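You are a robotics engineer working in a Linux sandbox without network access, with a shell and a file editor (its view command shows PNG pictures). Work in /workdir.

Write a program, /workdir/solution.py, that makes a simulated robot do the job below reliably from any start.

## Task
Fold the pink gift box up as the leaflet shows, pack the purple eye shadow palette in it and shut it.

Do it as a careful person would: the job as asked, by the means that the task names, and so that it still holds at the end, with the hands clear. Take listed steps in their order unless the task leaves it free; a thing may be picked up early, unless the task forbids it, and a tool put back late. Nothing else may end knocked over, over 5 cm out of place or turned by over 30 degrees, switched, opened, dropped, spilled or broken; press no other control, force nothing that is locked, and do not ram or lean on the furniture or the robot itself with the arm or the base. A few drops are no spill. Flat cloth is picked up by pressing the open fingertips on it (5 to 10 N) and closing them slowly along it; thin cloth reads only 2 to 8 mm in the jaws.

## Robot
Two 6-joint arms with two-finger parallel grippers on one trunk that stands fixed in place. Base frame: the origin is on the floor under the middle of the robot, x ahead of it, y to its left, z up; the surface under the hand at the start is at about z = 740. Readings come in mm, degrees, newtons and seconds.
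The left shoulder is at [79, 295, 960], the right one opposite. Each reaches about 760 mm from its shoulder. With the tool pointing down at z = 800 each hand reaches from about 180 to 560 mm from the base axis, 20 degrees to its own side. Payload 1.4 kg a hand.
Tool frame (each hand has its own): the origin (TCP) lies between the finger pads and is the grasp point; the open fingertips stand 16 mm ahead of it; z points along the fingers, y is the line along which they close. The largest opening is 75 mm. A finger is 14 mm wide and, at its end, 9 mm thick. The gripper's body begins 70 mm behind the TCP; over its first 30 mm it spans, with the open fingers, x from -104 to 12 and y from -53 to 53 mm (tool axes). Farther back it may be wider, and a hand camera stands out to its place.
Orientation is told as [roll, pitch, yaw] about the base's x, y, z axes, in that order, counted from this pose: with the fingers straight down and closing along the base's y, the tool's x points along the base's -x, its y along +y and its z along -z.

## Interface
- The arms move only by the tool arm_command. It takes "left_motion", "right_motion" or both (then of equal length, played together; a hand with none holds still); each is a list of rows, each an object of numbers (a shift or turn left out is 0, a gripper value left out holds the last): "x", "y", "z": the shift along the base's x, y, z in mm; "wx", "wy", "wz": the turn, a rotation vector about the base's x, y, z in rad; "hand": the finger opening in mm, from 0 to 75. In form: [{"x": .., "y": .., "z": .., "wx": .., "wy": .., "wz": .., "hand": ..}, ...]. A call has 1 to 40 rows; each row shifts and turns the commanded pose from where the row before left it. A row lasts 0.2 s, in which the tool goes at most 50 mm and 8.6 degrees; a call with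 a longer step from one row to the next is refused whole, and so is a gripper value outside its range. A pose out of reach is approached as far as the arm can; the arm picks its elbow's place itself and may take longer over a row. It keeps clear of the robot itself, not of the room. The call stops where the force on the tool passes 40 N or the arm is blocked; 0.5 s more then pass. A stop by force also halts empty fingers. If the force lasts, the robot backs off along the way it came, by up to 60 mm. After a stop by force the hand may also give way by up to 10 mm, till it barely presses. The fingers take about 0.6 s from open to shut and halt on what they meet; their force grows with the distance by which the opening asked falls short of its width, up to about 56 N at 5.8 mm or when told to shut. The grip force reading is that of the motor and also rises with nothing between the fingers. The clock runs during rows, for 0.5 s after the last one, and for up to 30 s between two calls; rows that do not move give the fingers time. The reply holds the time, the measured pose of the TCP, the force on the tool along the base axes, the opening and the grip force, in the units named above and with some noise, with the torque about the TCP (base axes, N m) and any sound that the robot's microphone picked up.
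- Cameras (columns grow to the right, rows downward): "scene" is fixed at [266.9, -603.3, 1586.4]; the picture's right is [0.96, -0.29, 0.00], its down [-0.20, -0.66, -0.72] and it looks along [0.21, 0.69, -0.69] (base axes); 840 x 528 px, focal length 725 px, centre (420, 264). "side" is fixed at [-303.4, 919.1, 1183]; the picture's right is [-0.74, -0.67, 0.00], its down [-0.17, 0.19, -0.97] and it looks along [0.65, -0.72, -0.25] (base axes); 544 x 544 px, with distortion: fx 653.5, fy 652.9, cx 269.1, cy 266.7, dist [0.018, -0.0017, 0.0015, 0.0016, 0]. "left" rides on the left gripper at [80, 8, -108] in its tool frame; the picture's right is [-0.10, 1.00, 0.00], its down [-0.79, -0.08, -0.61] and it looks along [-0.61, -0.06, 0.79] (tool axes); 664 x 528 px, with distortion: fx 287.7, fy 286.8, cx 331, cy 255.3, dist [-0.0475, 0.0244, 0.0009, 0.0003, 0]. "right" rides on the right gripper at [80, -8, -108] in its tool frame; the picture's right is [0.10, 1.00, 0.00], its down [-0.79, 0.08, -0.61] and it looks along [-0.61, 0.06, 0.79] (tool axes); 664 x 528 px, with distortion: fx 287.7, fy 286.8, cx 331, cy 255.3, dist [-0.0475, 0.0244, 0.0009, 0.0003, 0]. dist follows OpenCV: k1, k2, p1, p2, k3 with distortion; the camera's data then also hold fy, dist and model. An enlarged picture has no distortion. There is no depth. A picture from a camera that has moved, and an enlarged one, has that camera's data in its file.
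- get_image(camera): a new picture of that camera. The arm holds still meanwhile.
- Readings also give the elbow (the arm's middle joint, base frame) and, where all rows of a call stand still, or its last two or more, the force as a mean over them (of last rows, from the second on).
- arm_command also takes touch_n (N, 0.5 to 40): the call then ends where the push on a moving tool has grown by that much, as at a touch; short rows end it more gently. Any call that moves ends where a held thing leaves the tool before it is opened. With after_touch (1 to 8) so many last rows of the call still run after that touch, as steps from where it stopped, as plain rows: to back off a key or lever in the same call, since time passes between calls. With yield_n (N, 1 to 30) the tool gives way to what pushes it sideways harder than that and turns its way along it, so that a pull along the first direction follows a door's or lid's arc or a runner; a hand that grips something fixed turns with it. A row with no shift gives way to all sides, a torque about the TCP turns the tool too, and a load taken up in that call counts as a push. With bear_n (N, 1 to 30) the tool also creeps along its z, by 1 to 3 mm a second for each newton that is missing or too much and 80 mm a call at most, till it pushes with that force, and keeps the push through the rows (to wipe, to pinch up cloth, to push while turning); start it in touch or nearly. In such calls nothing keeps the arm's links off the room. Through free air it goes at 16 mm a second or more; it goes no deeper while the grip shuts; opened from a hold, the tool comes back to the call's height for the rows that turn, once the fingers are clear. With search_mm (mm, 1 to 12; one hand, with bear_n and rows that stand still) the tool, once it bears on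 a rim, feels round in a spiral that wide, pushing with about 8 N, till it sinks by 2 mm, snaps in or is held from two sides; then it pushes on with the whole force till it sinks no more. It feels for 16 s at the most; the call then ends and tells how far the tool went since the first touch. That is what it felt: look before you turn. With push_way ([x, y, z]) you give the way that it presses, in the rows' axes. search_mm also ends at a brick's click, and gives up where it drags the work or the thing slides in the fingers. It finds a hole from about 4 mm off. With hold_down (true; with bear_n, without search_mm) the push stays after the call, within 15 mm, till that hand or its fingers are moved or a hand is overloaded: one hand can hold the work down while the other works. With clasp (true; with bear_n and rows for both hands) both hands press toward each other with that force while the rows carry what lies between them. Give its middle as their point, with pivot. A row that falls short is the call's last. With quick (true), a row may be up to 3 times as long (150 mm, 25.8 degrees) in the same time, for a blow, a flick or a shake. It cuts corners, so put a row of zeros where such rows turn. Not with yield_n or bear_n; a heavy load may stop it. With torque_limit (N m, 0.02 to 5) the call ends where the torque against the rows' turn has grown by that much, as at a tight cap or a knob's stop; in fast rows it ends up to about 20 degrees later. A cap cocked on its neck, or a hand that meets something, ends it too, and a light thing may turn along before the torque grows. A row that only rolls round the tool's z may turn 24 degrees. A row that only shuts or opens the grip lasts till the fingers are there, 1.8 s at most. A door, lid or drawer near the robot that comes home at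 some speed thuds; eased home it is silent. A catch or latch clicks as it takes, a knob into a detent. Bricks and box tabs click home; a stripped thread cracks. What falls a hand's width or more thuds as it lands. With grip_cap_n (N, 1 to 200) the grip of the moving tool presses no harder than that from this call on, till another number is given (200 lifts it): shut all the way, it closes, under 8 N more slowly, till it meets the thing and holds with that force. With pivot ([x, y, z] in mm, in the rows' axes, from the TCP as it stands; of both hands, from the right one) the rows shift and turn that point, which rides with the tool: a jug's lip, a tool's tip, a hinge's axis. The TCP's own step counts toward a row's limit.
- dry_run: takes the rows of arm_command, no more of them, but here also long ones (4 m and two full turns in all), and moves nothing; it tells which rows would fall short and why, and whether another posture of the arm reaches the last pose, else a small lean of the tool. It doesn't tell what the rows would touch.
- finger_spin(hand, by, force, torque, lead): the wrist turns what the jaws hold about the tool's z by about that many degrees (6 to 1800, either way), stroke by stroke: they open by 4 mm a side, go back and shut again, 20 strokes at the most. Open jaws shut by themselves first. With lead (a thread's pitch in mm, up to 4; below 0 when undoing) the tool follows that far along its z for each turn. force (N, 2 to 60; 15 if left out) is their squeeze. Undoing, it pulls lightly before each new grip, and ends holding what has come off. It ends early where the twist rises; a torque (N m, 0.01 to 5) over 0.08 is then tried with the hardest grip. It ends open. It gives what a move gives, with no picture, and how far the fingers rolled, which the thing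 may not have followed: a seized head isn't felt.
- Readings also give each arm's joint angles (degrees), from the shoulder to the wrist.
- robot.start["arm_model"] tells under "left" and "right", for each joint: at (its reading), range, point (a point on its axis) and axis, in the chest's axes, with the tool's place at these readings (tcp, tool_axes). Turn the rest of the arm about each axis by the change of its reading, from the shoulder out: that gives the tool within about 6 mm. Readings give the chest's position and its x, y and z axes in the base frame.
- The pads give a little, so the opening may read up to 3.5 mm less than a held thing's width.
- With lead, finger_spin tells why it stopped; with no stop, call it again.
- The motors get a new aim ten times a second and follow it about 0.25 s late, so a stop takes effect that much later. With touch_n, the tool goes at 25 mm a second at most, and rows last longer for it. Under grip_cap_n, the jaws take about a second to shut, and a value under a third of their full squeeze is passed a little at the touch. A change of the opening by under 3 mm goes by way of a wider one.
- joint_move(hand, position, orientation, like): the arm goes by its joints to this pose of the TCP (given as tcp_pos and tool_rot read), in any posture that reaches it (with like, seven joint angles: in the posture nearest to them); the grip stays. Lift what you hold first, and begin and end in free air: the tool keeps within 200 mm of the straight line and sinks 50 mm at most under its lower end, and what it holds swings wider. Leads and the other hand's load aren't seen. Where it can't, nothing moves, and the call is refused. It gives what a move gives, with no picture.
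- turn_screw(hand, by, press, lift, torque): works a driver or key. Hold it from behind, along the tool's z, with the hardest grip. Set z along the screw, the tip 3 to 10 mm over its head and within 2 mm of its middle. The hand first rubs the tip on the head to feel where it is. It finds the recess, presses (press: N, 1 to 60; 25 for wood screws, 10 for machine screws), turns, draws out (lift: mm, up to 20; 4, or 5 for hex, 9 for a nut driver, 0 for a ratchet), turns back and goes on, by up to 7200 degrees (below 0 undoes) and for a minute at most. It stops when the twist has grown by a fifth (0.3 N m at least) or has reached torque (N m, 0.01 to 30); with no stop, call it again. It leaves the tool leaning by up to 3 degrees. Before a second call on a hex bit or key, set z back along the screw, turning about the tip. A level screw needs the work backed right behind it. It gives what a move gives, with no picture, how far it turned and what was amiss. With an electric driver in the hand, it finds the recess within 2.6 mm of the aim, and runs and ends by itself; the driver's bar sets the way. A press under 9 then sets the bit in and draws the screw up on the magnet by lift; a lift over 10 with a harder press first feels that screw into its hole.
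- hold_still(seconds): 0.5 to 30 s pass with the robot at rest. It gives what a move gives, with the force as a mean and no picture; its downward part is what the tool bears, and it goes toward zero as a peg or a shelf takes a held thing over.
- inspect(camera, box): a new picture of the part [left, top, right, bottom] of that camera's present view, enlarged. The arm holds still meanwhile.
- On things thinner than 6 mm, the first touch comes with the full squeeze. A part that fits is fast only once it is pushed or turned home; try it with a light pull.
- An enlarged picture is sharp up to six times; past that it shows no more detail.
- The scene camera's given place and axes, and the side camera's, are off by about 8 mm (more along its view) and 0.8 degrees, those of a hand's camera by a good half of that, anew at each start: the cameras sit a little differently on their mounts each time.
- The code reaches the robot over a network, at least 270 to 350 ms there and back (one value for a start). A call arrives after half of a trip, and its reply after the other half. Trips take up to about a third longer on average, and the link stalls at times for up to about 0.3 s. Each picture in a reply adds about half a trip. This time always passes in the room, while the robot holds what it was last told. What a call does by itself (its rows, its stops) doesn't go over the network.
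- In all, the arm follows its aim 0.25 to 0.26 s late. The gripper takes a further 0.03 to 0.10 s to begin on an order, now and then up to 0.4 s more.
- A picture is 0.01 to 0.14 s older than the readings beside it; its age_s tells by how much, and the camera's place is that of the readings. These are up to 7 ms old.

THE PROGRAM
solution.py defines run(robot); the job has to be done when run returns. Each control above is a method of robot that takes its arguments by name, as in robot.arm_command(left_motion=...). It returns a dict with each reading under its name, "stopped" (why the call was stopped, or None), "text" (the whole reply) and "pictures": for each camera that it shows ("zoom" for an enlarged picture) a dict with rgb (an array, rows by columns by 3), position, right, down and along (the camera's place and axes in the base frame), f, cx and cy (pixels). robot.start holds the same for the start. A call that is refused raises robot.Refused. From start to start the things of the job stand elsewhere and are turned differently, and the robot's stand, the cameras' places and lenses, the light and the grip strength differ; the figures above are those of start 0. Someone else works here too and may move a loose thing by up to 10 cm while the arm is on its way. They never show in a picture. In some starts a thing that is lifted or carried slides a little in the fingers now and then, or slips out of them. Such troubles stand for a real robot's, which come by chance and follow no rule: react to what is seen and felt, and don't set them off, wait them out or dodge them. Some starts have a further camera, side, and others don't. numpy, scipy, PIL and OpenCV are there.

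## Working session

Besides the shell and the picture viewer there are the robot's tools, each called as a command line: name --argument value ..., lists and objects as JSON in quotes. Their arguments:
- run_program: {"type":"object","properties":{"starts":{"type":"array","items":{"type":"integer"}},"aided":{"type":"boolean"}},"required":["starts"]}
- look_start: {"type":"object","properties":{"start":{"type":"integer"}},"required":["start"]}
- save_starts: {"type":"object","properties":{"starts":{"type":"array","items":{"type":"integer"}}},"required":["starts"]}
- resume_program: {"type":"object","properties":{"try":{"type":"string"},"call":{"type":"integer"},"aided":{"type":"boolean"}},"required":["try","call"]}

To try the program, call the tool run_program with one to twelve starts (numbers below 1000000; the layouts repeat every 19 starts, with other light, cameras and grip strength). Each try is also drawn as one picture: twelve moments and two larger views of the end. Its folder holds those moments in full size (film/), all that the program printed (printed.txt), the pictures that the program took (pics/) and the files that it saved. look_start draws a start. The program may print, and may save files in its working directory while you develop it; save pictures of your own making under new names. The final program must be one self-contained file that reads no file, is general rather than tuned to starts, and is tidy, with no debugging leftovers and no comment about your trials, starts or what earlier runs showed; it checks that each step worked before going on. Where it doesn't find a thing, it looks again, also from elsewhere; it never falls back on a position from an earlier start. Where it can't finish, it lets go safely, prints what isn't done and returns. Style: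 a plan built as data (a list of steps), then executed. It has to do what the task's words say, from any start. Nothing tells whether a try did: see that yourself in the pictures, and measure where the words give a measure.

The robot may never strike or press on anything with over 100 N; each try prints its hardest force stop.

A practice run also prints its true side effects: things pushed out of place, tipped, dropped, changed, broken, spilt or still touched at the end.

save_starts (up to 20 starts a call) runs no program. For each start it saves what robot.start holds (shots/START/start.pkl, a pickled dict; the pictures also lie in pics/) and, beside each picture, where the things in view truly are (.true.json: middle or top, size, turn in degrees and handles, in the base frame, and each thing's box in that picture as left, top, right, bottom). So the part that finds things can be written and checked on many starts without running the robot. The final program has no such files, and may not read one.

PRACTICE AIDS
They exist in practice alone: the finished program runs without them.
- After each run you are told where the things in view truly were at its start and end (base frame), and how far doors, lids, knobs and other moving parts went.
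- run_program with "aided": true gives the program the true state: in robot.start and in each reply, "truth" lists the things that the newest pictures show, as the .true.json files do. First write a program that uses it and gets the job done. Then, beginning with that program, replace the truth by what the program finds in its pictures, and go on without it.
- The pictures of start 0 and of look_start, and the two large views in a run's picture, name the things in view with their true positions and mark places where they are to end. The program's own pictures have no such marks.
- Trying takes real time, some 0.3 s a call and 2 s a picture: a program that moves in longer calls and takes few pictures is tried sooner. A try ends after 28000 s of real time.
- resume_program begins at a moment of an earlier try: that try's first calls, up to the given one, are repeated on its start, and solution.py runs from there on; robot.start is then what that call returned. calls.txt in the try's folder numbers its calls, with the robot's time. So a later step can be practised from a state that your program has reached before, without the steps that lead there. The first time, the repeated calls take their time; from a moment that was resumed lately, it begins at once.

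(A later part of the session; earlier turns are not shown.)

```bash
cd /workdir; cat skills.py
```

```text
from hands import *

Flap = namedtuple("Flap", "crease outward width")
FLAPS = {"sideR": Flap((76.5, 0), 0, 43), "sideL": Flap((-76.5, 0), 180, 43),
         "wingR": Flap((72, 163), 0, 35), "wingL": Flap((-72, 163), 180, 35),
         "flap": Flap((0, 202.5), 90, 34.2), "inner": Flap((0, -103), -90, 44),
         "front": Flap((0, -56.6), -90, 43.1), "back": Flap((0, 56.6), 90, 42.8)}
FRONT, STRIP, BACK, LID = 43.1, 6.6, 42.8, 103.1
FINGER, SPREAD = 8, 44
FACE = CARD / 2
FOR_SIDES, FOR_FRONT_EARS = vec(382, 113, 45), vec(336, 46, 19)
FOR_BACK_EARS, FOR_LID = vec(370, 108, -13), vec(376, 50, -5)


def ray(angle):
    """The direction of a panel that is turned up by this angle, in its crease's frame."""
    return vec(cosd(angle), 0, sind(angle))


class Folder(Hands):
    """The ways of bending the card. Each works in the frame of a crease: x outward, y along it, z up."""

    def hinge(self, name):
        return self.eyes.base() @ shift(*FLAPS[name].crease, FACE) @ rz(FLAPS[name].outward)

    def fold(self, name, to):
        """Bends a side, a wing or the flap further, in the way that its present angle allows."""
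        self.eyes.moved.add(name)
        rest = max(0, self.eyes.angles[name])
        if rest < 33:
            self.prise(name, rest)
        else:
            self.crease(name, rest, to)

    def prise(self, name, rest, span=76, most_tilt=48, start=38, end=90, speed=35, hand="left"):
        """One fingertip stands on the card while the other takes the flap's edge and rolls it up."""
        arm, H, width = self.arms[hand], self.hinge(name), FLAPS[name].width
        edge, lift = width * cosd(rest), max(width * sind(rest) - 1, 0)
        anchor, level, error, wide = edge - span, -2.3, 0, span - 1
        G = self.best_roll(hand, [H @ shift(anchor + 30, 0, z) @ ry(-t) for z, t in ((FACE, 0), (20, min(42, most_tilt)))])

        def stand(tilt, opening, z=FACE, x=None):
            return H @ shift(anchor if x is None else x, 0, z) @ ry(-tilt - error) @ shift(FINGER + opening / 2) @ G

        def press(T, force, at, hold_back=0, **options):
            return Way(T, H[:3, :3] @ vec(-hold_back, 0, -force), at=apply(H, (anchor + at, 0, FACE)), **options)

        def hook(angle, x):
            corner = width * ray(angle) - FACE * ray(angle + 90) - (x, 0, FACE)
            tilt = min(most_tilt, heading(corner[::2]) - np.degrees(np.arcsin(lift / np.linalg.norm(corner))))
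            return tilt, corner @ ray(tilt) - FINGER

        most_tilt = next((t for t in range(most_tilt, 20, -3) if arm.margin(stand(t, 45, x=anchor + 5), 18 * PRESS) > 2), 20)
        self.travel(hand, stand(level, wide, 12 + lift), wide)
        self.must(**{hand: [Way(stand(level, wide, 1), speed=30), press(stand(level, wide, 1), 12, 32)]})
        error = np.clip(np.degrees(np.arcsin(H[:3, 0] @ arm.pose()[:3, 2])) - level, -3, 3)
        apart, near = stand(level, wide), stand(level, span - FINGER)
        self.go(hand, press(apart, 16, 12), press(apart, 16, 12, opening=0), press(near, 16, 9, time=1.2), cap=7)
        least = max(0, round(hook(end, edge - FINGER - arm.width)[1] - 8)) if name == "flap" and rest > 5 else 0
        for _ in range(2):
            if self.go(hand, press(near, 23, 6, 3), press(near, 23, 6, 3, opening=least, time=0.4), cap=15 if rest < 5 else 12):
                break
        self.show("shut", hand, H, name)
        if arm.width < span - 24:
            raise Trouble("the fingers missed the edge")
        anchor = edge - FINGER - arm.width
        stroke = [hook(angle, anchor) for angle in (np.linspace(3, start, 4) if rest < 5 else np.linspace(rest + 3, end, 6))]
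        self.go(hand, *[press(stand(t, w), min(22, 11 / sind(max(t, 5))), 2, 3, speed=speed) for t, w in stroke])
        self.show("roll", hand, H, name)
        T = arm.pose()
        self.go(hand, Way(arm.goal, arm.push, opening=75), Way(T, speed=100), cap=200)
        self.fly(hand, Way(shift(z=25) @ T, speed=100), Way(stand(0, 75, 55, -25), speed=100))

    def crease(self, name, rest, to, hand="left"):
        """One fingertip stands on the card while the other draws the half-raised flap over toward it."""
        H, width = self.hinge(name), FLAPS[name].width
        anchor = max(-50, width * cosd(rest) - 76)
        G = self.best_roll(hand, [H @ shift(anchor + 30, 0, FACE) @ ry(-tilt) for tilt in (0, 20)])

        def draw(angle, clear=0, time=0):
            tilt = np.interp(angle - min(rest, 65), (0, 35), (3, 20))
            foot = -FACE * ray(angle + 90) - (anchor, 0, FACE)
            contact = min(width, -(foot @ ray(tilt + 90)) / (ray(angle) @ ray(tilt + 90)))
            opening = min(75, max((foot + r * ray(angle)) @ ray(tilt) for r in (contact, width)) - FINGER + clear)
            at = apply(H, (anchor + 2 + np.interp(angle, (90, 160), (0, 0.25)) * (opening + 6), 0, FACE))
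            T = H @ shift(anchor, 0, FACE) @ ry(-tilt) @ shift(FINGER + opening / 2) @ G
            push = H[:3, :3] @ vec(-1, 0, -np.interp(angle, (50, 75), (20, 15)))
            return Way(T, push, opening=round(opening), at=at, time=time)

        start, back = draw(rest, 14), 0.58 * to
        self.travel(hand, shift(z=width + 8) @ start.T, start.opening)
        self.must(20, **{hand: [Way(start.T, speed=50), start]})
        self.must(**{hand: [start, draw(rest, time=1)] + [draw(angle, time=0.8) for angle in np.linspace(rest, to, 7)[1:]]})
        self.show("over", hand, H, name)
        self.body.wait(8)
        self.go(hand, *[draw(angle, time=0.4) for angle in np.linspace(to, back, 4)[1:]], draw(back, 12, 0.4))
        self.go(hand, Way(draw(back, 12).T, speed=100))
        self.fly(hand, Way(draw(back, 12).T @ shift(z=-48), speed=100))

    def turn_ear(self, name, to):
        """Pinches an ear and turns it in with the wrist, while the other hand holds the blank down."""
        self.eyes.moved.add(name)
        at_back, side = name.startswith("b"), 1 if name.endswith("R") else -1
        hand, holder, end = ("left", "right", 1) if at_back else ("right", "left", -1)
        B, rest, back = self.eyes.base(), self.eyes.angles[name] + 2, 0.58 * to + 3
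        H = B @ shift(side * 76.5, end * 53.2, FACE) @ ry(side * 3)
        leaning = shift(*B[:3, 0] * side * 32 * sind(87 - self.eyes.angles["side" + name[-1]]))

        def grip(angle, roll, z=19):
            return H @ rz(end * (90 + side * angle)) @ shift(52 if roll and at_back else 42, 0, z) @ rz(roll) @ DOWN

        roll = max((0, 180), key=lambda r: min(self.arms[hand].margin(grip(angle, r)) for angle in np.linspace(rest, to, 9)))
        K = self.hover(holder, (25, 150), 20) if holder == "left" else self.hover(holder, (0, -120), -20)
        self.travel(hand, leaning @ grip(rest, roll, 58), 36)
        self.body.settle(hand, 2)
        self.pinch(hand, leaning @ grip(rest, roll), 36)
        self.show("pinch", hand, B, name, "side" + name[-1])
        turn = [Way(grip(angle, roll), speed=100) for angle in np.linspace(rest + 18, to, 9)]
        self.must(**{holder: [Way(K, speed=40), Way(K, 12 * PRESS)],
                     hand: [Way(leaning @ grip(rest, roll), time=1.2), Way(grip(rest, roll))] + turn})
        self.show("bent", hand, B, name, "side" + name[-1])
        self.body.wait(7)
        self.go(hand, *[Way(grip(angle, roll), speed=100) for angle in np.linspace(to - 10, back, 5)])
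        self.body.free(**{holder: [Way(K, speed=100), Way(shift(z=10) @ K)],
                          hand: [Way(grip(back, roll), opening=26, time=0.6), Way(grip(back, roll, 58), speed=100)]})

    def lift_inner(self):
        """Lifts the inner wall's edge off the table, far enough for a finger to get under it."""
        self.eyes.moved.add("inner")
        self.prise("inner", max(0, self.eyes.curl()), span=73, most_tilt=27, start=48, end=52, speed=30)

    def shovel(self, to=72, hand="right", holder="left"):
        """One fingertip goes under the lifted inner wall and raises the whole front."""
        self.eyes.moved |= {"front", "inner"}
        H, curl, hold, rest = self.hinge("front"), self.eyes.curl(), vec(0, 0, -20), 0.575 * (to - 13)
        R, G = H[:3, :3], self.best_roll(hand, [H @ shift(x, 0, z) @ ry(50) for x, z in ((100, 10), (0, 70))])

        def tip(x, z, push=(0, 0, 0), time=0):
            return Way(H @ shift(x, 0, z) @ ry(50) @ shift(-27) @ G, push, time=time)

        def arc(wall, strain):
            inner = wall + curl + 0.6 * strain
            x, _, z = FRONT * ray(wall) + STRIP * ray(wall + 0.3 * strain) + 18 * ray(inner) - FACE * ray(inner + 90)
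            force = 11.6 * strain / np.interp(inner, (35, 50, 130), (85, 67, 63))
            return tip(x, max(z, 5), R @ ray(wall + 90 + 0.4 * (inner - wall)) * force, 0.6)

        K = self.hover(holder, (0, 2), 25)
        self.travel(hand, tip(106, 14).T, 54)
        self.body.settle(hand, 1.5)
        self.must(**{holder: [Way(K, speed=40), Way(K, hold)], hand: [tip(103, 4.6, (0, 0, -2))]})
        lifting = [tip(76, 4.6, R @ vec(-1, 0, -1), 0.8)] + [arc(a, min(a, 0.425 * a + 7.5)) for a in np.linspace(8, to, 9)]
        self.must(**{hand: lifting, holder: self.resisting(K, lifting)})
        self.show("up", hand, H, "inner", "fearL", "fearR")
        self.body.wait(5)
        self.must(**{hand: [arc(a, a - rest) for a in np.linspace(to, rest, 4)[1:]], holder: [Way(K, hold, time=1.8)]})
        self.body.free(**{hand: [Way(shift(*R @ vec(45, 0, 8)) @ self.arms[hand].goal, speed=100)],
                          holder: [Way(K, speed=100), Way(shift(z=10) @ K)]})
        self.eyes.angles.update(front=48, **curled(curl + 4))

    @staticmethod
    def resisting(K, ways):
        """Way points of the hand that holds the base down against these of the other."""
        return [Way(K, vec(0, 0, -20) - way.push[:3] * (0.4, 0.4, 0), time=way.time) for way in ways]

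    def front_angles(self, front, curl):
        """The front wall's angle and curl; seen end-on they are vague, so near the usual ones these weigh more."""
        seen, usual = vec(self.eyes.angles["front"], self.eyes.curl()), vec(front, curl)
        return usual + 0.25 * (seen - usual) if (np.abs(seen - usual) < (7, 16)).all() else seen

    def nip(self, hand="right"):
        """Pinches the inner wall together with the narrow top strip, and bends the strip's own crease."""
        self.eyes.moved |= {"front", "inner"}
        arm, H, (front, curl) = self.arms[hand], self.hinge("front"), self.front_angles(47.5, 18)
        start, back = front + curl, min(front + 58, 102)
        G = self.best_roll(hand, [H @ shift(35, 0, z) @ ry(90 - a) for a, z in ((start, 30), (100, 15))]) @ shift(8)

        def grip(wall, inner, off=0):
            return H @ shift(*FRONT * ray(wall)) @ ry(90 - inner) @ shift(z=off + 1) @ G

        def turn(wall, inner, force, speed=60):
            return Way(grip(wall, inner), H[:3, :3] @ vec(0.1, 0, -1) * force, moment=-H[:3, 1] * 20 * force, speed=speed)

        to = next((a for a in range(118, 90, -2) if arm.margin(grip(12, a), turn(12, a, 20).push) > 2), 90)
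        self.travel(hand, grip(front, start, 56), 32)
        self.go(hand, Way(grip(front, start, 16)))
        self.body.settle(hand)
        self.pinch(hand, grip(front, start), 32)
        self.show("pinch", hand, H, "inner")
        bend = zip((25, 15, 10, 10), np.linspace(start + 15, to, 4), (16, 20, 20, 20))
        self.must(**{hand: [turn(front - 8, start + 6, 12)] + [turn(*point, 70) for point in bend]})
        self.show("bent %d" % to, hand, H, "inner")
        self.body.wait(5)
        self.go(hand, Way(grip(front - 4, back), PRESS, speed=70), Way(grip(front - 4, back), opening=40, time=0.6))
        self.fly(hand, Way(grip(front, back, 56), speed=100))
        self.eyes.angles.update(front=36, **curled(66))

    def roll(self, wall=85, hand="right", holder="left"):
        """One fingertip backs the front wall, the other curls the inner wall over, and they close on both."""
        self.eyes.moved |= {"front", "inner"}
        H, start = self.hinge("front"), min(100, self.front_angles(38, 64)[1])
        R, top = H[:3, :3], curled(start)["top"]
        G = self.best_roll(hand, [H @ shift(x, 0, z) @ ry(tilt) for x, z, tilt in ((50, 40, 50), (0, 15, 0))])

        def tips(upper, tilt, opening, on_upper=np.zeros(3), on_lower=np.zeros(3), time=0.5):
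            push = np.r_[R @ (on_upper + on_lower), R @ np.cross(ray(180 - tilt) * opening / 2, on_upper - on_lower)]
            return Way(H @ shift(*upper) @ ry(tilt) @ shift(opening / 2) @ G, push, opening=round(opening), time=time)

        def backing(angle):
            return 29 * ray(angle) - FACE * ray(angle + 90)

        def raising(angle, moment):
            share = np.interp(angle, (74, 85), (0, 0.8))
            forces = ray(angle + start + 90) * (1 - share) * moment / 55, vec(-1, 0, -0.2) * share * moment / 29
            return tips(backing(angle) + 40 * ray(128), 52, 40, *forces, time=0.7)

        def curling(curl):
            strip = np.interp(curl - start, (0, 45), (top, 88))
            upper = FRONT * ray(wall) + STRIP * ray(wall + strip) + 26 * ray(wall + curl) - FACE * ray(wall + curl + 90)
            apart = upper - backing(wall)
            tilt = max(4, heading((-apart[0], apart[2])))
            opening = apart @ ray(wall + 90) / cosd(tilt - 90 + wall)
            on_upper = ray(wall + curl + 90) * min(1, (curl - start) / 50) * 230 / 26
            support = max(0, 190 + np.cross(upper, on_upper)[1]) / ((upper - opening * ray(180 - tilt)) @ ray(wall))
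            on_lower = support * (ray(wall + 90) - ray(wall) * np.interp(curl, (95, 120), (0.2, 0.55)))
            return tips(upper, tilt, opening, on_upper, on_lower)

        def down(force):
            return Way(H @ shift(-12, 0, 8) @ G, force * PRESS[:3], moment=-H[:3, 1] * 20 * force, opening=30, time=0.8)

        self.travel(hand, tips(vec(72, 0, 25) + 40 * ray(128), 52, 40).T, 40)
        self.body.settle(hand, 1.5)
        K = self.hover(holder, (0, 2), 25)
        self.must(200, **{holder: [Way(K, speed=40), Way(K, 20 * PRESS)]})
        up = [Way(tips(vec(44, 0, 24) + 40 * ray(128), 52, 40).T, time=0.8), raising(64, 70), raising(74, 135), raising(wall, 190)]
        for ways in (up, [curling(curl) for curl in np.linspace(start + 8, 112, 5)]):
            self.must(**{hand: ways, holder: self.resisting(K, ways)})
            self.show("curl", hand, H, "inner", "fearL", "fearR", "sideL", "sideR")
        self.go(holder, Way(K, speed=100))
        self.fly(holder, Way(K @ shift(z=-50)), Way(shift(*R @ vec(-80, 0, 0)) @ K @ shift(z=-50), speed=150))
        self.go(hand, curling(123.5), curling(135), down(5))
        self.show("curl", hand, H, "inner", "fearL", "fearR", "sideL", "sideR")
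        for force in (11, 17):
            if (inv(H) @ self.arms[hand].pose())[2, 3] > 20:
                self.go(hand, down(force))
                self.show("harder", hand, H, "inner", "fearL", "fearR", "sideL", "sideR")
        self.clinch(hand, H, G)
< truncated lines 247-270 >
...lled front wall, which clicks its tabs home."""
        self.eyes.moved |= {"front", "inner"}
        H = self.hinge("front")
        T = H @ shift(-5, 0, 45) @ self.best_roll(hand, [H @ shift(z=45)])
        self.travel(hand, shift(z=15) @ T, 0)
        self.body.settle(hand)
        self.go(hand, Way(T, speed=40), Way(T, 23 * PRESS, time=2.4))
        self.show("press", hand, H, "inner")
        self.go(hand, Way(T, speed=100))
        self.fly(hand, Way(shift(z=35) @ T))

    def raise_lid(self, hand="left", holder="right"):
        """Pinches the standing flap and swings the lid, with the back wall, up by it."""
        self.eyes.moved |= {"back", "flap"}
        H, flap = self.hinge("back"), self.eyes.angles["flap"]

        def on_flap(back, flap, off=14):
            return H @ ry(-back) @ shift(BACK + LID) @ ry(90 - flap) @ shift(z=off)

        def swing(back, moment):
            T = on_flap(back, flap - min(10, back / 6)) @ G
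            return Way(T, H[:3, :3] @ ray(back + 90) * moment / (BACK + LID), speed=80)

        G = self.best_roll(hand, [on_flap(0, flap), on_flap(55, flap - 10)])
        to = next((a for a in range(55, 34, -3) if self.arms[hand].margin(swing(a, 200).T, swing(a, 200).push) > 3), 34)
        start, rest = max(0, self.eyes.angles["back"]), 0.52 * to
        self.travel(hand, on_flap(start, flap, 55) @ G, 40)
        self.pinch(hand, on_flap(start, flap) @ G, 40)
        K = self.hover(holder, (0, 0), -26)
        self.must(**{holder: [Way(K, speed=40), Way(K, 14 * PRESS)]})
        self.must(**{hand: [swing(a, 200) for a in np.linspace(start + 8, to, 6)]})
        self.show("up %d" % to, hand, H, "back", "lid", "flap")
        self.body.wait(3)
        self.must(**{hand: [swing(a, 0) for a in np.linspace(to, rest, 4)[1:]] + [Way(on_flap(rest, flap) @ G, opening=40, time=0.6)]})
        self.body.free(**{hand: [Way(on_flap(rest, flap, 50) @ G, speed=100)],
                          holder: [Way(K, speed=100), Way(K @ shift(z=-50), speed=100)]})

    def lid_pusher(self, hand, opening):
        """Makes way points of fingertips on the outside of the lid: the upper one leads, then both lie flat on it."""
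        H = self.hinge("back")
        G = self.best_roll(hand, [H @ shift(x, 0, z) @ ry(tilt) for x, z, tilt in ((150, 40, 45), (20, 110, 45), (-40, 45, 0))])

        def push(back, lid, spot, force=0, drag=0, clear=0, at=None, **options):
            slope = back + lid
            hinge = BACK * ray(back) - (FACE + clear) * ray(slope + 90)
            T = H @ shift(*hinge + spot * ray(slope)) @ ry(min(180 - slope, 45)) @ shift(FINGER + opening / 2) @ G
            force = H[:3, :3] @ (ray(slope + 90) - drag * ray(slope)) * force
            return Way(T, force, at=apply(H, hinge + (at or spot) * ray(slope)), opening=opening, **options)

        return push

    def stand_back(self, hand="left", holder="right"):
        """Pushes the lid from behind till the back wall stands upright, while the other hand holds the base."""
        self.eyes.moved |= {"back", "flap"}
        push, start, lid = self.lid_pusher(hand, 0), self.eyes.angles["back"], self.eyes.angles["lid"]

        def spot(back):
            return np.interp(back, (45, 85), (92, 70))

        behind = push(start, lid, spot(start), clear=15).T
        self.travel(hand, behind @ shift(z=-25), 0)
        K = self.hover(holder, (0, 0), -26)
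        self.must(**{holder: [Way(K, speed=40), Way(K, 14 * PRESS)], hand: [Way(behind)]})
        up = [push(a, lid, spot(a), min(220, 6 * (a - start)) / (43 + spot(a)), 0.3, time=0.6) for a in np.linspace(start, 90, 7)]
        self.must(**{hand: up + [push(90, lid + 8, spot(90), 2.5, 0.3, time=0.6)]})
        self.show("upright", hand, self.hinge("back"), "back", "lid", "flap")
        self.body.wait(8)
        away = push(50, lid, spot(50), clear=15)
        self.must(**{hand: [push(a, lid, spot(a), (a - 50) / 25, time=0.6) for a in (80, 65, 50)] + [away]})
        self.body.free(**{hand: [Way(away.T @ shift(z=-25), speed=100)],
                          holder: [Way(K, speed=100), Way(K @ shift(z=-50), speed=100)]})

    def shut_lid(self, hand="left"):
        """Lays open fingertips flat on the lid and presses it level, once its flap is inside the box."""
        self.eyes.moved |= {"back", "lid"}
        push, back, lid = self.lid_pusher(hand, SPREAD), self.eyes.angles["back"], self.eyes.angles["lid"]

        def iron(slope, force, moment, forward, time=0.8):
            return push(90, 90 - slope, 67, force, (sind(slope) - forward / force) / cosd(slope), at=moment / force, time=time)

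        if back + lid < 155:
            self.tuck(hand, push, iron)
        else:
            self.travel(hand, push(90, min(90, back + lid - 90), 67, clear=15).T, SPREAD)
        self.go(hand, iron(3, 12, 550, 1), iron(0, 15, 760, 0))
        self.body.wait(2)
        self.show("held", "lid", self.hinge("back"))
        self.go(hand, push(90, 90, 67, speed=100))
        self.fly(hand, push(90, 90, 67, clear=45))

    def tuck(self, hand, push, iron, up=27, bent=110):
        """One hand lowers the lid; the other first keeps the box from sliding and then tucks the flap in."""
        H, other, (back, lid, flap) = self.hinge("back"), OTHER[hand], map(self.eyes.angles.get, ("back", "lid", "flap"))
        R, G = H[:3, :3], self.best_roll(other, [H @ shift(-121, 0, 5) @ ry(-45), H @ shift(-110, 0, 70) @ ry(-24)])
        stop, behind = H @ shift(-121, 0, 4.2) @ ry(-45) @ G, push(back, lid, 67, clear=15).T

        def on_flap(slope, flap, force, clear=0, spot=26, **options):
            way = 180 - slope + flap
            point = BACK * ray(90) + LID * ray(180 - slope) + spot * ray(way) - (FACE + clear) * ray(way + 90)
            return Way(H @ shift(*point) @ ry(-24) @ shift(-FINGER) @ G, R @ ray(-12) * force, **options)

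        self.travel(other, shift(*R @ vec(-6, 0, 10)) @ stop, 0)
        self.body.settle(other)
        self.travel(hand, behind @ shift(z=-35), SPREAD)
        self.must(**{other: [Way(stop, speed=40), Way(stop, 14 * PRESS)], hand: [Way(behind)]})
        self.show("stop", "lid", H)
        ways = [push(a, lid, 67, min(200, 4.5 * (a - back)) / 110, 0.45, time=0.7) for a in np.linspace(back, 90, 4)[1:]]
        for slope, *load in ((76, 3.8, 255, 3.3), (60, 3.6, 240, 2.3), (45, 4, 225, 1.8), (35, 6, 220, 2)):
            ways += [iron(slope, *load, 0.9)] * int(slope < 85 - lid)
        self.must(200, **{hand: ways + [iron(up, 10, 220, 2.2, 0.9)]})
        self.show("lower", "lid", H)
        if (inv(H) @ self.arms[hand].pose())[2, 3] < 51:
            raise Trouble("a fingertip slid off the lid")
        self.go(other, Way(stop, speed=100))
        ready = on_flap(up, flap, 0, 12)
        around = shift(*R @ vec(-35, 0, 25)) @ stop, shift(*R @ vec(-28, 0, 12)) @ ready.T
        self.fly(other, *[Way(T, speed=120) for T in around], ready)
        self.body.settle(other)
        self.show("ready", "lid", H)
        force = 4.2 * (bent - min(flap, 70)) / 26
        stroke = list(zip(np.linspace(flap, bent, 4), np.linspace(0, force, 4)))
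        self.must(**{other: [on_flap(up, a, f, time=0.7) for a, f in stroke], hand: [iron(up, 10, 170, 2.2 + f / 2, 0.7) for _, f in stroke]})
        self.show("tuck", "lid", H)
        for _ in range(3):
            lag = R[:, 0] @ gap(self.arms[other].pose(), self.arms[other].goal)[:3]
            if lag < 1.5:
                break
            force += min(2.5, lag / 2)
            self.must(**{other: [on_flap(up, bent, force, time=0.6)], hand: [iron(up, 10, 170, 2.2 + force / 2, 0.6)]})
            self.show("more", "lid", H)
        for extra in (0.5, 2.5, 4.5):
            self.must(**{other: [on_flap(slope, bent, force + extra, spot=spot, time=0.8) for slope, spot in ((22, 26), (17, 21))],
                         hand: [iron(slope, 10, 240, 2.2 + force / 2) for slope in (21, 14.5)]})
            self.show("sink", "lid", H)
            if heading(-(R.T @ self.arms[hand].pose()[:3, 2])[::-2]) < 17:
                break
        else:
            raise Trouble("the flap did not go in")
        out = [on_flap(17, bent, force, spot=9, time=0.8), on_flap(17, bent - 8, 0, spot=9, time=0.8), on_flap(17, bent - 8, 0, 15, 1, time=0.6)]
        self.must(**{other: out, hand: [iron(13, 10, 280, 2.2 + force / 2), iron(11, 10, 330, 2), iron(9, 10, 380, 1.5, 0.6)]})
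        self.show("in", "lid", H)
        self.go(other, Way(shift(*R @ vec(-45, 0, 10)) @ self.arms[other].goal, speed=100))

    def repose(self, goal):
        """Pinches a standing side and slides the box toward a place, as far as one wrist can."""
        turn, (start, end) = wrap(goal[2] - self.eyes.box[2]), (apply(flat(p), MIDDLE) for p in (self.eyes.box, goal))
        moves, options = [shift(*start + u * (end - start)) @ rz(u * turn) @ shift(*-start) for u in np.linspace(0, 1, 21)], []
        for name, (hand, arm), roll in product(("sideL", "sideR"), self.arms.items(), (90, -90)):
            rest, path = self.eyes.angles[name], []
            G = self.hinge(name) @ ry(90 - min(90, rest + 4)) @ shift(z=24) @ rz(roll) @ DOWN
            if rest < 50 or arm.margin(G @ shift(z=-40)) < 4:
                continue
            for T in (shift(z=3) @ move @ G for move in moves):
                if min(arm.margin(T), arm.margin(T @ shift(z=-40))) < 4 or path and abs(arm.solve(T)[5] - arm.solve(path[-1])[5]) > 60:
                    break
                path.append(T)
            options += [(n + min(map(arm.margin, path[:n])) / 100, hand, G, path[:n]) for n in range(len(path), 2, -5)]
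        for _, hand, G, path in sorted(options, key=first, reverse=True):
            self.give_way(OTHER[hand])
            if self.can_pass(hand, G @ shift(z=-35), G, *path[::3], path[-1], path[-1] @ shift(z=-40)):
                break
        else:
            raise Trouble("no hand can move the box")
        self.travel(hand, G @ shift(z=-35), 40)
        self.pinch(hand, G, 40)
        B, T = moves[len(path) - 1] @ self.eyes.base(), shift(z=-3) @ path[-1]
        self.must(**{hand: [Way(P, speed=100) for P in path]})
        self.eyes.box = vec(*B[:2, 3], heading(B[:2, 0]))
        self.body.settle(hand, 2)
        self.go(hand, Way(T, time=0.4), Way(T, opening=40, time=0.6))
        self.fly(hand, Way(T @ shift(z=-40), speed=100))

    def palette_grips(self, place, goal, most_lean=30, spare=3):
        """The right hand's poses for taking the palette at one place and leaving it at another, the most upright first."""
        arm = self.arms["right"]
        for lean, roll, turn in product((0, 10, -10, 20, -18, 30), (0, 180), (0, 180)):
            G = rz(roll) @ shift(z=4 + abs(lean) / 8) @ ry(-lean) @ DOWN
            ends = flat(place) @ G, flat(goal) @ rz(turn) @ G
            if abs(lean) <= most_lean and min(arm.margin(shift(z=z) @ T) for T in ends for z in (0, 60)) > spare:
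                yield ends

    def can_carry(self, place, goal, most_lean, spare=3):
        return any(self.palette_grips(place, goal, most_lean, spare))

    def reach_palette(self, goal, hand="right"):
        """The open hand comes to stand over the palette and looks at it; returns the poses for taking and leaving it, if any."""
        for _ in range(3):
            place = self.eyes.palette
            for take, leave in self.palette_grips(place, goal):
                if all(self.can_pass(hand, shift(z=45) @ T, T) for T in (take, leave)):
                    break
            else:
                return None
            self.travel(hand, shift(z=50) @ take, 75)
            seen = TableView(self.eyes.view(hand), self.eyes.palette_in_box()).find_palette(place)
            self.show("palette", None if seen is None else (seen - place).round(1))
            if seen is None:
                break
            moved, self.eyes.palette = vec(*(seen - place)[:2], wrap(2 * (seen - place)[2]) / 2), seen
            if np.linalg.norm(moved[:2]) < 9 and abs(moved[2]) < 8:
                return flat(place + moved) @ inv(flat(place)) @ take, leave
        raise Trouble("the palette is not where it was")

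    def free_palette(self):
        """Slides the palette over bare table to the nearest place where the fingers can take it."""
        now, paths = self.eyes.palette, np.array(list(product(range(-160, 161, 20), range(-160, 161, 20), [0])), float)
        for path in sorted(paths[np.linalg.norm(paths, axis=1) > 30], key=np.linalg.norm):
            room = min(self.eyes.room_for(now + path / 2), self.eyes.room_for(now + path), self.eyes.finger_room(now + path) - 15)
            if room > 0 and self.can_carry(now + path, FOR_LID, 30, 8):
                ahead = np.clip(apply(rz(-now[2]), path), (-28, -10, PALETTE[2]), (28, 10, PALETTE[2]))
                self.show("free", now, path)
                return self.pull(*self.reach_over(["right"], [apply(flat(now), ahead)], path))
        raise Trouble("there is no place to slide the palette to")

    def move_palette(self, goal, floor=0):
        """Carries the palette to a place and says so; where the fingers cannot take it, only slides it to where they can."""
        grips = self.reach_palette(goal)
        if grips is None or self.eyes.finger_room(self.eyes.palette) < 4:
            self.free_palette()
            return False
        self.carry(grips[0], shift(z=floor) @ grips[1])
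        return True

    def centre_palette(self, hand="right"):
        """Says whether a palette that slipped into the box lies clear of the wings and the flap; if not, slides it to the middle."""
        grips = self.reach_palette(self.eyes.box)
        x, y, _ = apply(inv(self.eyes.base()) @ flat(self.eyes.palette), PALETTE_CORNERS).T
        clear = np.abs(x).max() < 67 and -40 < y.min() and y.max() < 54
        if grips and not clear:
            T = shift(z=PALETTE[2] - 2) @ grips[0]
            self.go(hand, Way(shift(z=25) @ T, opening=0, time=1))
            self.pull(hand, T, apply(rz(self.eyes.box[2]), (-x.mean(), 4 - y.mean(), 0)))
        return clear

    def carry(self, take, leave, hand="right"):
        """Picks the palette up across its width and lays it down elsewhere, or back if the way is barred."""
        arm = self.arms[hand]
        self.go(hand, Way(shift(z=30) @ take))
        self.body.settle(hand)
        self.must(25, **{hand: [Way(take), Way(take, opening=0, time=1)]})
        self.show("grip", hand, flat(self.eyes.palette))
        for T in (leave, take):
            if not 48 < arm.width < 58:
                raise Trouble("the fingers do not hold the palette")
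            with suppress(Trouble, self.body.robot.Refused):
                self.travel(hand, shift(z=55) @ T, height=TABLE + 62)
                break
        self.body.settle(hand)
        self.go(hand, Way(T, speed=40))
        self.show("down", hand, T)
        self.go(hand, Way(T, opening=66, time=0.8), cap=200)
        self.fly(hand, Way(shift(z=60) @ T, speed=80))
        self.show("left")
```

```bash
cd /workdir; cat job.py
```

```text
from skills import *


def clearance(place):
    """How far a palette that lies so stays from all the places that the blank will cover."""
    P = rim_of(place, PALETTE)
    distances = [np.linalg.norm(P - CENTRE, axis=1).min() - 205]
    for box in (FOR_FRONT_EARS, FOR_BACK_EARS, FOR_LID):
        out = np.abs((P - box[:2]) @ rz(box[2])[:2, :2] - (0, 43)) - (82, 194)
        distances.append(np.where(out.max(1) > 0, np.linalg.norm(out.clip(0), axis=1), out.max(1)).min())
    return min(distances)


class Job(Folder):
    """The steps that need a choice, and the tests of whether a step is done."""

    def __init__(self, body, eyes):
        super().__init__(body, eyes)
        self.measured = self.squeezed = self.laid = False
        self.first_side, self.presses = None, 0

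    def look(self, palette=False):
        self.search(self.eyes.find_box if self.measured else self.eyes.find_blank, "the box")
        if palette:
            self.search(self.eyes.find_palette, "the palette")
        self.show("LOOK")

    def at(self, place):
        return np.linalg.norm((self.eyes.box - place)[:2]) < 18 and abs(wrap(self.eyes.box[2] - place[2])) < 6

    def centred(self):
        return np.linalg.norm(self.eyes.middle() - CENTRE) < 30

    def measure(self):
        self.measure_arms()
        self.measured = True

    def palette_clear(self):
        return clearance(self.eyes.palette) > 4 and self.can_carry(self.eyes.palette, FOR_LID, 20)

    def park_palette(self):
        """Lays the palette on bare table that the blank will not need, within easy reach."""
        now, options = self.eyes.palette, []
        if not self.can_carry(now, now, 30):
            return self.free_palette()
        for place in np.array(list(product(range(330, 580, 10), range(-260, -30, 10), range(0, 180, 20))), float):
            room = min(clearance(place), self.eyes.room_for(place))
            options.append((min(room, 35) - np.linalg.norm((place - now)[:2]) / 50, room, place))
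        options.sort(key=first, reverse=True)
        for least, lean in ((12, 10), (12, 20), (6, 20)):
            for _, room, place in options:
                if room > least and self.can_carry(place, FOR_LID, lean, 8) and self.can_carry(now, place, 30):
                    self.show("park", place, room)
                    return self.move_palette(place)
        self.free_palette()

    def far_side(self):
        """The side that lies further from the robot at first: the table is sure to be under it."""
        self.first_side = self.first_side or max(("sideL", "sideR"), key=lambda name: self.hinge(name)[0, 3])
        return self.first_side

    def front_rolled(self):
        return self.eyes.angles["front"] > 80 and self.eyes.curl() > 160

    def front_locked(self):
        """The tabs were heard to click home or, as a click can go unheard, were squeezed and pressed many times over."""
        return self.front_rolled() and not self.squeezed and self.presses >= (1 if self.body.clicks else 6)

    def lock_front(self):
        """Does what the front wall needs next: rolling over, pressing home, or squeezing once more."""
        press, self.squeezed = self.squeezed and self.front_rolled(), False
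        if press:
            self.press_front()
            self.presses += 1
            self.eyes.angles.update(fearL=90, fearR=90)
            return
        if self.eyes.angles["front"] < 75:
            self.roll()
        else:
            self.squeeze_front()
        self.squeezed = True

    def pack(self):
        self.laid = False
        self.laid = self.centre_palette() if self.eyes.palette_in_box() else self.move_palette(self.eyes.box, CARD)

    def packed(self):
        return self.laid and self.eyes.palette_in_box()

    def shut(self):
        return self.eyes.angles["back"] > 80 and self.eyes.angles["back"] + self.eyes.angles["lid"] > 176


Step = namedtuple("Step", "what act done tries place palette", defaults=(None, False))


def bent(name, least):
    return lambda job: job.eyes.angles[name] >= least


def folding(what, name, to, least, place):
    return Step(what, lambda job: job.fold(name, to), bent(name, least), 20, place)


def turning(what, name, to, least, place):
    return Step(what, lambda job: job.turn_ear(name, to), bent(name, least), 4, place)


PLAN = [
    Step("slide the blank to the middle", Job.drag, Job.centred, 6),
    Step("measure the arms", Job.measure, lambda job: job.measured, 3),
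    Step("put the palette aside", Job.park_palette, Job.palette_clear, 6, palette=True),
    Step("fold the first side up", lambda job: job.fold(job.far_side(), 153), lambda job: bent(job.far_side(), 76)(job), 20),
    folding("fold the left side up", "sideL", 153, 76, FOR_SIDES),
    folding("fold the right side up", "sideR", 153, 76, FOR_SIDES),
    turning("turn the left front ear in", "fearL", 135, 70, FOR_FRONT_EARS),
    turning("turn the right front ear in", "fearR", 135, 70, FOR_FRONT_EARS),
    turning("turn the left back ear in", "bearL", 156, 84, FOR_BACK_EARS),
    turning("turn the right back ear in", "bearR", 156, 84, FOR_BACK_EARS),
    Step("lift the inner wall", Job.lift_inner, lambda job: job.eyes.curl() >= 11, 12, FOR_BACK_EARS),
    Step("raise the front wall", Job.shovel, bent("front", 28), 3, FOR_BACK_EARS),
    Step("crease the top of the front wall", Job.nip, lambda job: job.eyes.curl() >= 48, 3, FOR_LID),
    Step("roll the front wall over the ears and click it home", Job.lock_front, Job.front_locked, 18, FOR_LID),
    folding("crease the left wing", "wingL", 160, 86, FOR_LID),
    folding("crease the right wing", "wingR", 160, 86, FOR_LID),
    folding("crease the flap", "flap", 115, 56, FOR_LID),
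    Step("raise the back wall", Job.raise_lid, bent("back", 15), 3, FOR_LID),
    Step("stand the back wall up", Job.stand_back, bent("back", 40), 3),
    Step("pack the palette", Job.pack, Job.packed, 6, palette=True),
    Step("shut the lid", Job.shut_lid, Job.shut, 4),
]


def carry_out(job, step):
    """Tries a step till a look shows that it is done, first bringing the box to where the arms can do it."""
    tries = moves = 0
    if job.eyes.box is None or step.palette:
        job.look(step.palette)
    while not step.done(job):
        if tries == step.tries or moves == 10:
            raise Trouble("it did not work in %d tries" % tries)
        try:
            if step.place is None or job.at(step.place):
                tries += 1
                job.show("step", step.what)
                step.act(job)
            else:
                moves += 1
                job.show("move", step.place)
                job.repose(step.place)
        except (Trouble, job.body.robot.Refused) as trouble:
            print("%s: %s" % (step.what, trouble))
            job.show("TROUBLE", trouble)
            job.let_go()
        job.look(step.palette)


def execute(job, plan):
    for number, step in enumerate(plan):
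        try:
            carry_out(job, step)
        except (Trouble, job.body.robot.Refused) as trouble:
            job.let_go()
            print("Stopped, because %s. Not done: %s." % (trouble, "; ".join(left.what for left in plan[number:])))
            return
    print("The box is folded, the palette is in it and the lid is shut.")


def run(robot):
    body = Body(robot)
    execute(Job(body, Eyes(body)), PLAN)
```

```bash
cd /workdir; sed -n 244,272p skills.py; cat hands.py
```

```text
                self.go(hand, down(force))
                self.show("harder", hand, H, "inner", "fearL", "fearR", "sideL", "sideR")
        self.clinch(hand, H, G)

    def clinch(self, hand, H, G):
        """Squeezes the front wall and the inner wall together and eases off, so that the tabs drop into their slots."""
        arm = self.arms[hand]
        for opening in (20, 13, 9, 5.5, 9, 5.5, 9, 13):
            self.go(hand, Way(H @ shift(FACE - max(opening, 9.6) / 2, 0, 6) @ G, opening=opening, time=0.8))
            self.show("clinch", hand, H, "inner")
        self.go(hand, Way(arm.goal, opening=24, time=1))
        self.fly(hand, Way(shift(z=70) @ arm.goal))

    def squeeze_front(self, hand="right"):
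        """The front stands and its inner wall hangs over the ears: closes the fingers on both."""
        self.eyes.moved |= {"front", "inner"}
        H = self.hinge("front")
        G = self.best_roll(hand, [H @ shift(-20, 0, z) for z in (6, 80)])
        self.travel(hand, H @ shift(-11, 0, 65) @ G, 36)
        self.body.settle(hand)
        down = [Way(H @ shift(-12, 0, z) @ G, (0, 0, -force), moment=-H[:3, 1] * 100, opening=opening, time=0.8)
                for z, opening, force in ((22, 32, 7), (8, 30, 5))]
        self.must(200, **{hand: [Way(H @ shift(-11, 0, 30) @ G, opening=36)] + down})
        self.clinch(hand, H, G)

    def press_front(self, hand="right"):
        """Presses on top of the rolled front wall, which clicks its tabs home."""
        self.eyes.moved |= {"front", "inner"}
        H = self.hinge("front")
from see import *

OTHER = {"left": "right", "right": "left"}
REST = {"left": shift(340, 330, 985) @ rz(-80) @ ry(-10) @ DOWN,
        "right": shift(330, -255, 1010) @ rz(78) @ ry(-22) @ DOWN}
SLIDING_POSTURES = ((0, 0), (12, 0), (24, 0), (36, 0), (-25, 90), (-25, -90))
LOOKOUTS = (shift(90, 0, 0), shift(-10, -50, 30), shift(40, 50, 30))


class Hands:
    """Moves of the arms that all of the work shares."""

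    def __init__(self, body, eyes):
        self.body, self.eyes, self.arms = body, eyes, body.arms

    def go(self, hand, *ways, cap=None):
        return self.body.move(cap, **{hand: ways})

    def fly(self, hand, *ways):
        return self.body.free(**{hand: ways})

    def must(self, cap=None, **ways):
        """A move of one hand or both that has to get through."""
        if not self.body.move(cap, **ways):
            raise Trouble("a move was stopped")

    def best_roll(self, hand, poses):
        """Of the two ways round to set the fingers across a crease, the one that suits the arm."""
        return max((rz(roll) @ DOWN for roll in (90, -90)), key=lambda G: min(self.arms[hand].margin(T @ G) for T in poses))

    def route(self, hand, T, opening=None, height=None):
        """Way points up, over (turning the wrist the way its range allows) and down to a pose."""
        arm, ways = self.arms[hand], []
        height = height or (815 if self.eyes.angles["back"] < 10 else 900)

        def above(P):
            for inward in np.arange(0, 0.3, 0.02):
                U = shift(*(arm.root[:2, 3] - P[:2, 3]) * inward, max(0, height - P[2, 3])) @ P
                for out in (0, 20, 40, 60):
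                    if arm.margin(shift(out) @ U) > 1:
                        return shift(out) @ U
            raise Trouble("there is no way for the %s arm" % hand)

        step = gap(arm.goal, T)
        if np.linalg.norm(step[:2]) >= 25 or np.linalg.norm(step[3:]) >= 40:
            ways.append(Way(above(arm.goal), speed=150))
            start, end = (arm.plan(above(P), np.zeros(6))[0] for P in (arm.goal, T))
            for q in np.linspace(start, end, int(np.abs(end - start).max() // 15) + 2)[1:]:
                ways.append(Way(above(arm.true_pose(q, arm.levers(q)[1])), opening=opening, speed=200))
        return ways + [Way(T, opening=opening, speed=120)]

    def travel(self, hand, T, opening=None, height=None):
        if not self.fly(hand, *self.route(hand, T, opening, height)):
            raise Trouble("the %s arm was stopped on its way" % hand)

    def can_pass(self, hand, start, *poses):
        try:
            return self.body.allows(hand, self.route(hand, start) + [Way(T) for T in poses])
        except Trouble:
            return False

    def hover(self, hand, spot, lean):
        """Closed fingertips come to stand just over a spot of the blank; returns their pose on it."""
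        place = self.eyes.base() @ twist((*spot, CARD + 1, -lean, 0, 0))
        T = max((place @ rz(turn) @ DOWN for turn in (0, 180)), key=self.arms[hand].margin)
        self.travel(hand, shift(z=10) @ T, 0)
        return T

    def pinch(self, hand, T, opening):
        """Closes the fingers gently on a standing piece of card."""
        self.go(hand, Way(T, opening=opening), Way(T, opening=9, time=0.8), Way(T, opening=0, time=0.4), cap=200)
        for _ in range(3):
            if self.arms[hand].width > CARD:
                self.go(hand, Way(T, opening=0, time=0.8))
        if self.arms[hand].width < 0.7:
            raise Trouble("the fingers missed the card")

    def let_go(self):
        """Opens the fingers, eases off and draws both hands back."""
        for hand, arm in self.arms.items():
            T = arm.pose()
            if T[2, 3] > 900:
                continue
            back = max((T @ shift(z=-40), shift(z=40) @ T, T @ shift(z=-20)), key=lambda U: min(2, arm.margin(U)))
            with suppress(Trouble, self.body.robot.Refused):
                self.go(hand, Way(arm.goal, arm.push, opening=min(75, arm.width + 22), time=0.6), Way(T, speed=100), cap=200)
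                self.fly(hand, Way(back))

    def park(self, hand, offset):
        if np.abs(gap(self.arms[hand].goal, offset @ REST[hand])).max() > 0.5 or self.arms[hand].opening != 75:
            self.travel(hand, offset @ REST[hand], 75)

    def give_way(self, hand):
        """An idle arm swings out to its own side, so that the other can reach across."""
        arm = self.arms[hand]
        self.park(hand, arm.root @ rz(-20 * arm.sign) @ inv(arm.root))

    def rest(self, offset=np.eye(4)):
        """Brings both hands to the places from which they watch the work, the working ones first."""
        for attempt in range(4):
            heights = {hand: arm.goal[2, 3] for hand, arm in self.arms.items()}
            try:
                for hand in sorted(HANDS, key=lambda h: (heights[h] < 950, heights[h]), reverse=attempt % 2 == 0):
                    self.park(hand, offset)
                return
            except (Trouble, self.body.robot.Refused):
                self.let_go()
        raise Trouble("the arms cannot get back")

    def search(self, find, what):
        """Looks for something from the resting places and, failing that, from elsewhere."""
        for offset in (np.eye(4), *LOOKOUTS):
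            self.rest(offset)
            if find():
                return self.rest()
        raise Trouble("%s is nowhere to be seen" % what)

    def reach_over(self, hands, spots, path):
        """Closed fingertips come to stand over a spot, the earlier in the list the better, from which they can follow a path."""
        options = []
        for hand, (rank, spot), (lean, roll) in product(hands, enumerate(spots), SLIDING_POSTURES):
            arm = self.arms[hand]
            T = shift(*spot) @ rz(heading(spot - arm.root[:3, 3])) @ ry(-lean) @ rz(roll) @ DOWN
            margin = min(arm.margin(shift(*part * path + (0, 0, z)) @ T) for part in (0, 1) for z in (-15, 60))
            options.append((min(20, margin) - abs(lean) / 4 - 1.5 * rank, hand, T))
        for _, hand, T in sorted(options, key=first, reverse=True):
            if self.can_pass(hand, shift(z=45) @ T, T, shift(*path) @ T):
                self.travel(hand, shift(z=45) @ T, 0)
                return hand, T, path
        raise Trouble("no hand reaches that far")

    def pull(self, hand, T, path):
        """Presses closed fingertips on something and slides it along a path."""
        arm, press = self.arms[hand], vec(0, 0, -8)
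        for _ in range(2):
            self.must(**{hand: [Way(T), Way(T, press)]})
            T = shift(z=arm.pose()[2, 3] - T[2, 3]) @ T
        self.show("press", hand, self.eyes.base())
        push = press + 3.6 * path / np.linalg.norm(path)
        self.go(hand, Way(T, push), Way(shift(*path) @ T, push))
        T = arm.pose()
        self.go(hand, Way(T, speed=100))
        self.fly(hand, Way(shift(z=40) @ T, speed=100))

    def reach_blank(self):
        spots = [apply(self.eyes.base(), (0, y, CARD)) for y in (78, 0, 150, -78)]
        return self.reach_over(HANDS, spots, np.r_[CENTRE - self.eyes.middle(), 0])

    def drag(self):
        """Slides the flat blank to the middle of the workplace."""
        before, stroke = self.eyes.middle(), self.reach_blank()
        if self.eyes.find_blank(("scene",)) and np.linalg.norm(self.eyes.middle() - before) > 30:
            self.rest()
            stroke = self.reach_blank()
        self.pull(*stroke)

    def survey_poses(self, hand, dice):
        """Varied postures from which a hand's camera has the blank in view."""
        arm, poses = self.arms[hand], []
        while len(poses) < 8:
            T = shift(*vec(365, 130 if hand == "left" else 50) + dice.uniform(-70, 70, 2), dice.uniform(790, 850))
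            T = T @ rx(dice.uniform(-30, 30)) @ ry(dice.uniform(-25, 10)) @ rz(dice.uniform(-130, 130)) @ DOWN
            eye, along = (T @ arm.mount)[:3, 3], (T @ arm.mount)[:3, 2]
            seen = eye[:2] - 0.6 * along[:2] * (eye[2] - TABLE) / along[2]
            if arm.margin(T) > 10 and eye[2] > 850 and eye[0] > 230 and np.linalg.norm(seen - CENTRE) < 130:
                poses.append(T)
        return sorted(poses, key=lambda T: arm.solve(T)[5])

    def touch(self, hand):
        """Feels the height of the flat blank, lightly and then hard."""
        arm, spot = self.arms[hand], apply(self.eyes.base(), MIDDLE) + (10, -55, CARD)
        T = shift(*spot) @ rz(heading(spot - arm.root[:3, 3])) @ ry(-12) @ DOWN
        self.travel(hand, shift(z=15) @ T, 0)
        self.must(**{hand: [Way(T, speed=40)]})
        for force in (6, 12, 22):
            self.must(**{hand: [Way(T, (0, 0, -force))]})
            self.eyes.touches.append((hand, arm.q.copy(), arm.strain()))
        self.go(hand, Way(T, speed=100))
        self.fly(hand, Way(shift(z=20) @ T, speed=100))

    def measure_arms(self):
        """Looks at the flat blank from many postures and touches it, to learn where the hands truly are."""
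        eyes, dice = self.eyes, np.random.RandomState(1)
        eyes.shots, eyes.touches = [], []
        for hand in HANDS:
            self.arms[hand].recalibrate(CAL_MEAN)
            for T in self.survey_poses(hand, dice):
                self.travel(hand, T, 75)
                eyes.survey(hand, eyes.view(hand))
            self.rest()
        if min(sum(shot[0] == hand for shot in eyes.shots) for hand in HANDS) < 5 or eyes.calibrate().max() > 8:
            raise Trouble("the pictures of the blank do not agree")
        self.rest()
        for hand in HANDS:
            eyes.survey(hand, eyes.close_view(hand))
        for hand in HANDS:
            self.touch(hand)
            self.rest()
        misses = eyes.calibrate()
        self.show("cal", len(misses), misses.max().round(1), eyes.box, misses[-6:], *[self.arms[h].cal[[8, 24]] for h in HANDS])
        if misses.max() > 8:
            raise Trouble("the touches and the pictures do not agree")
        self.rest()
        eyes.fix_cameras()

    def show(self, *a): pass
```

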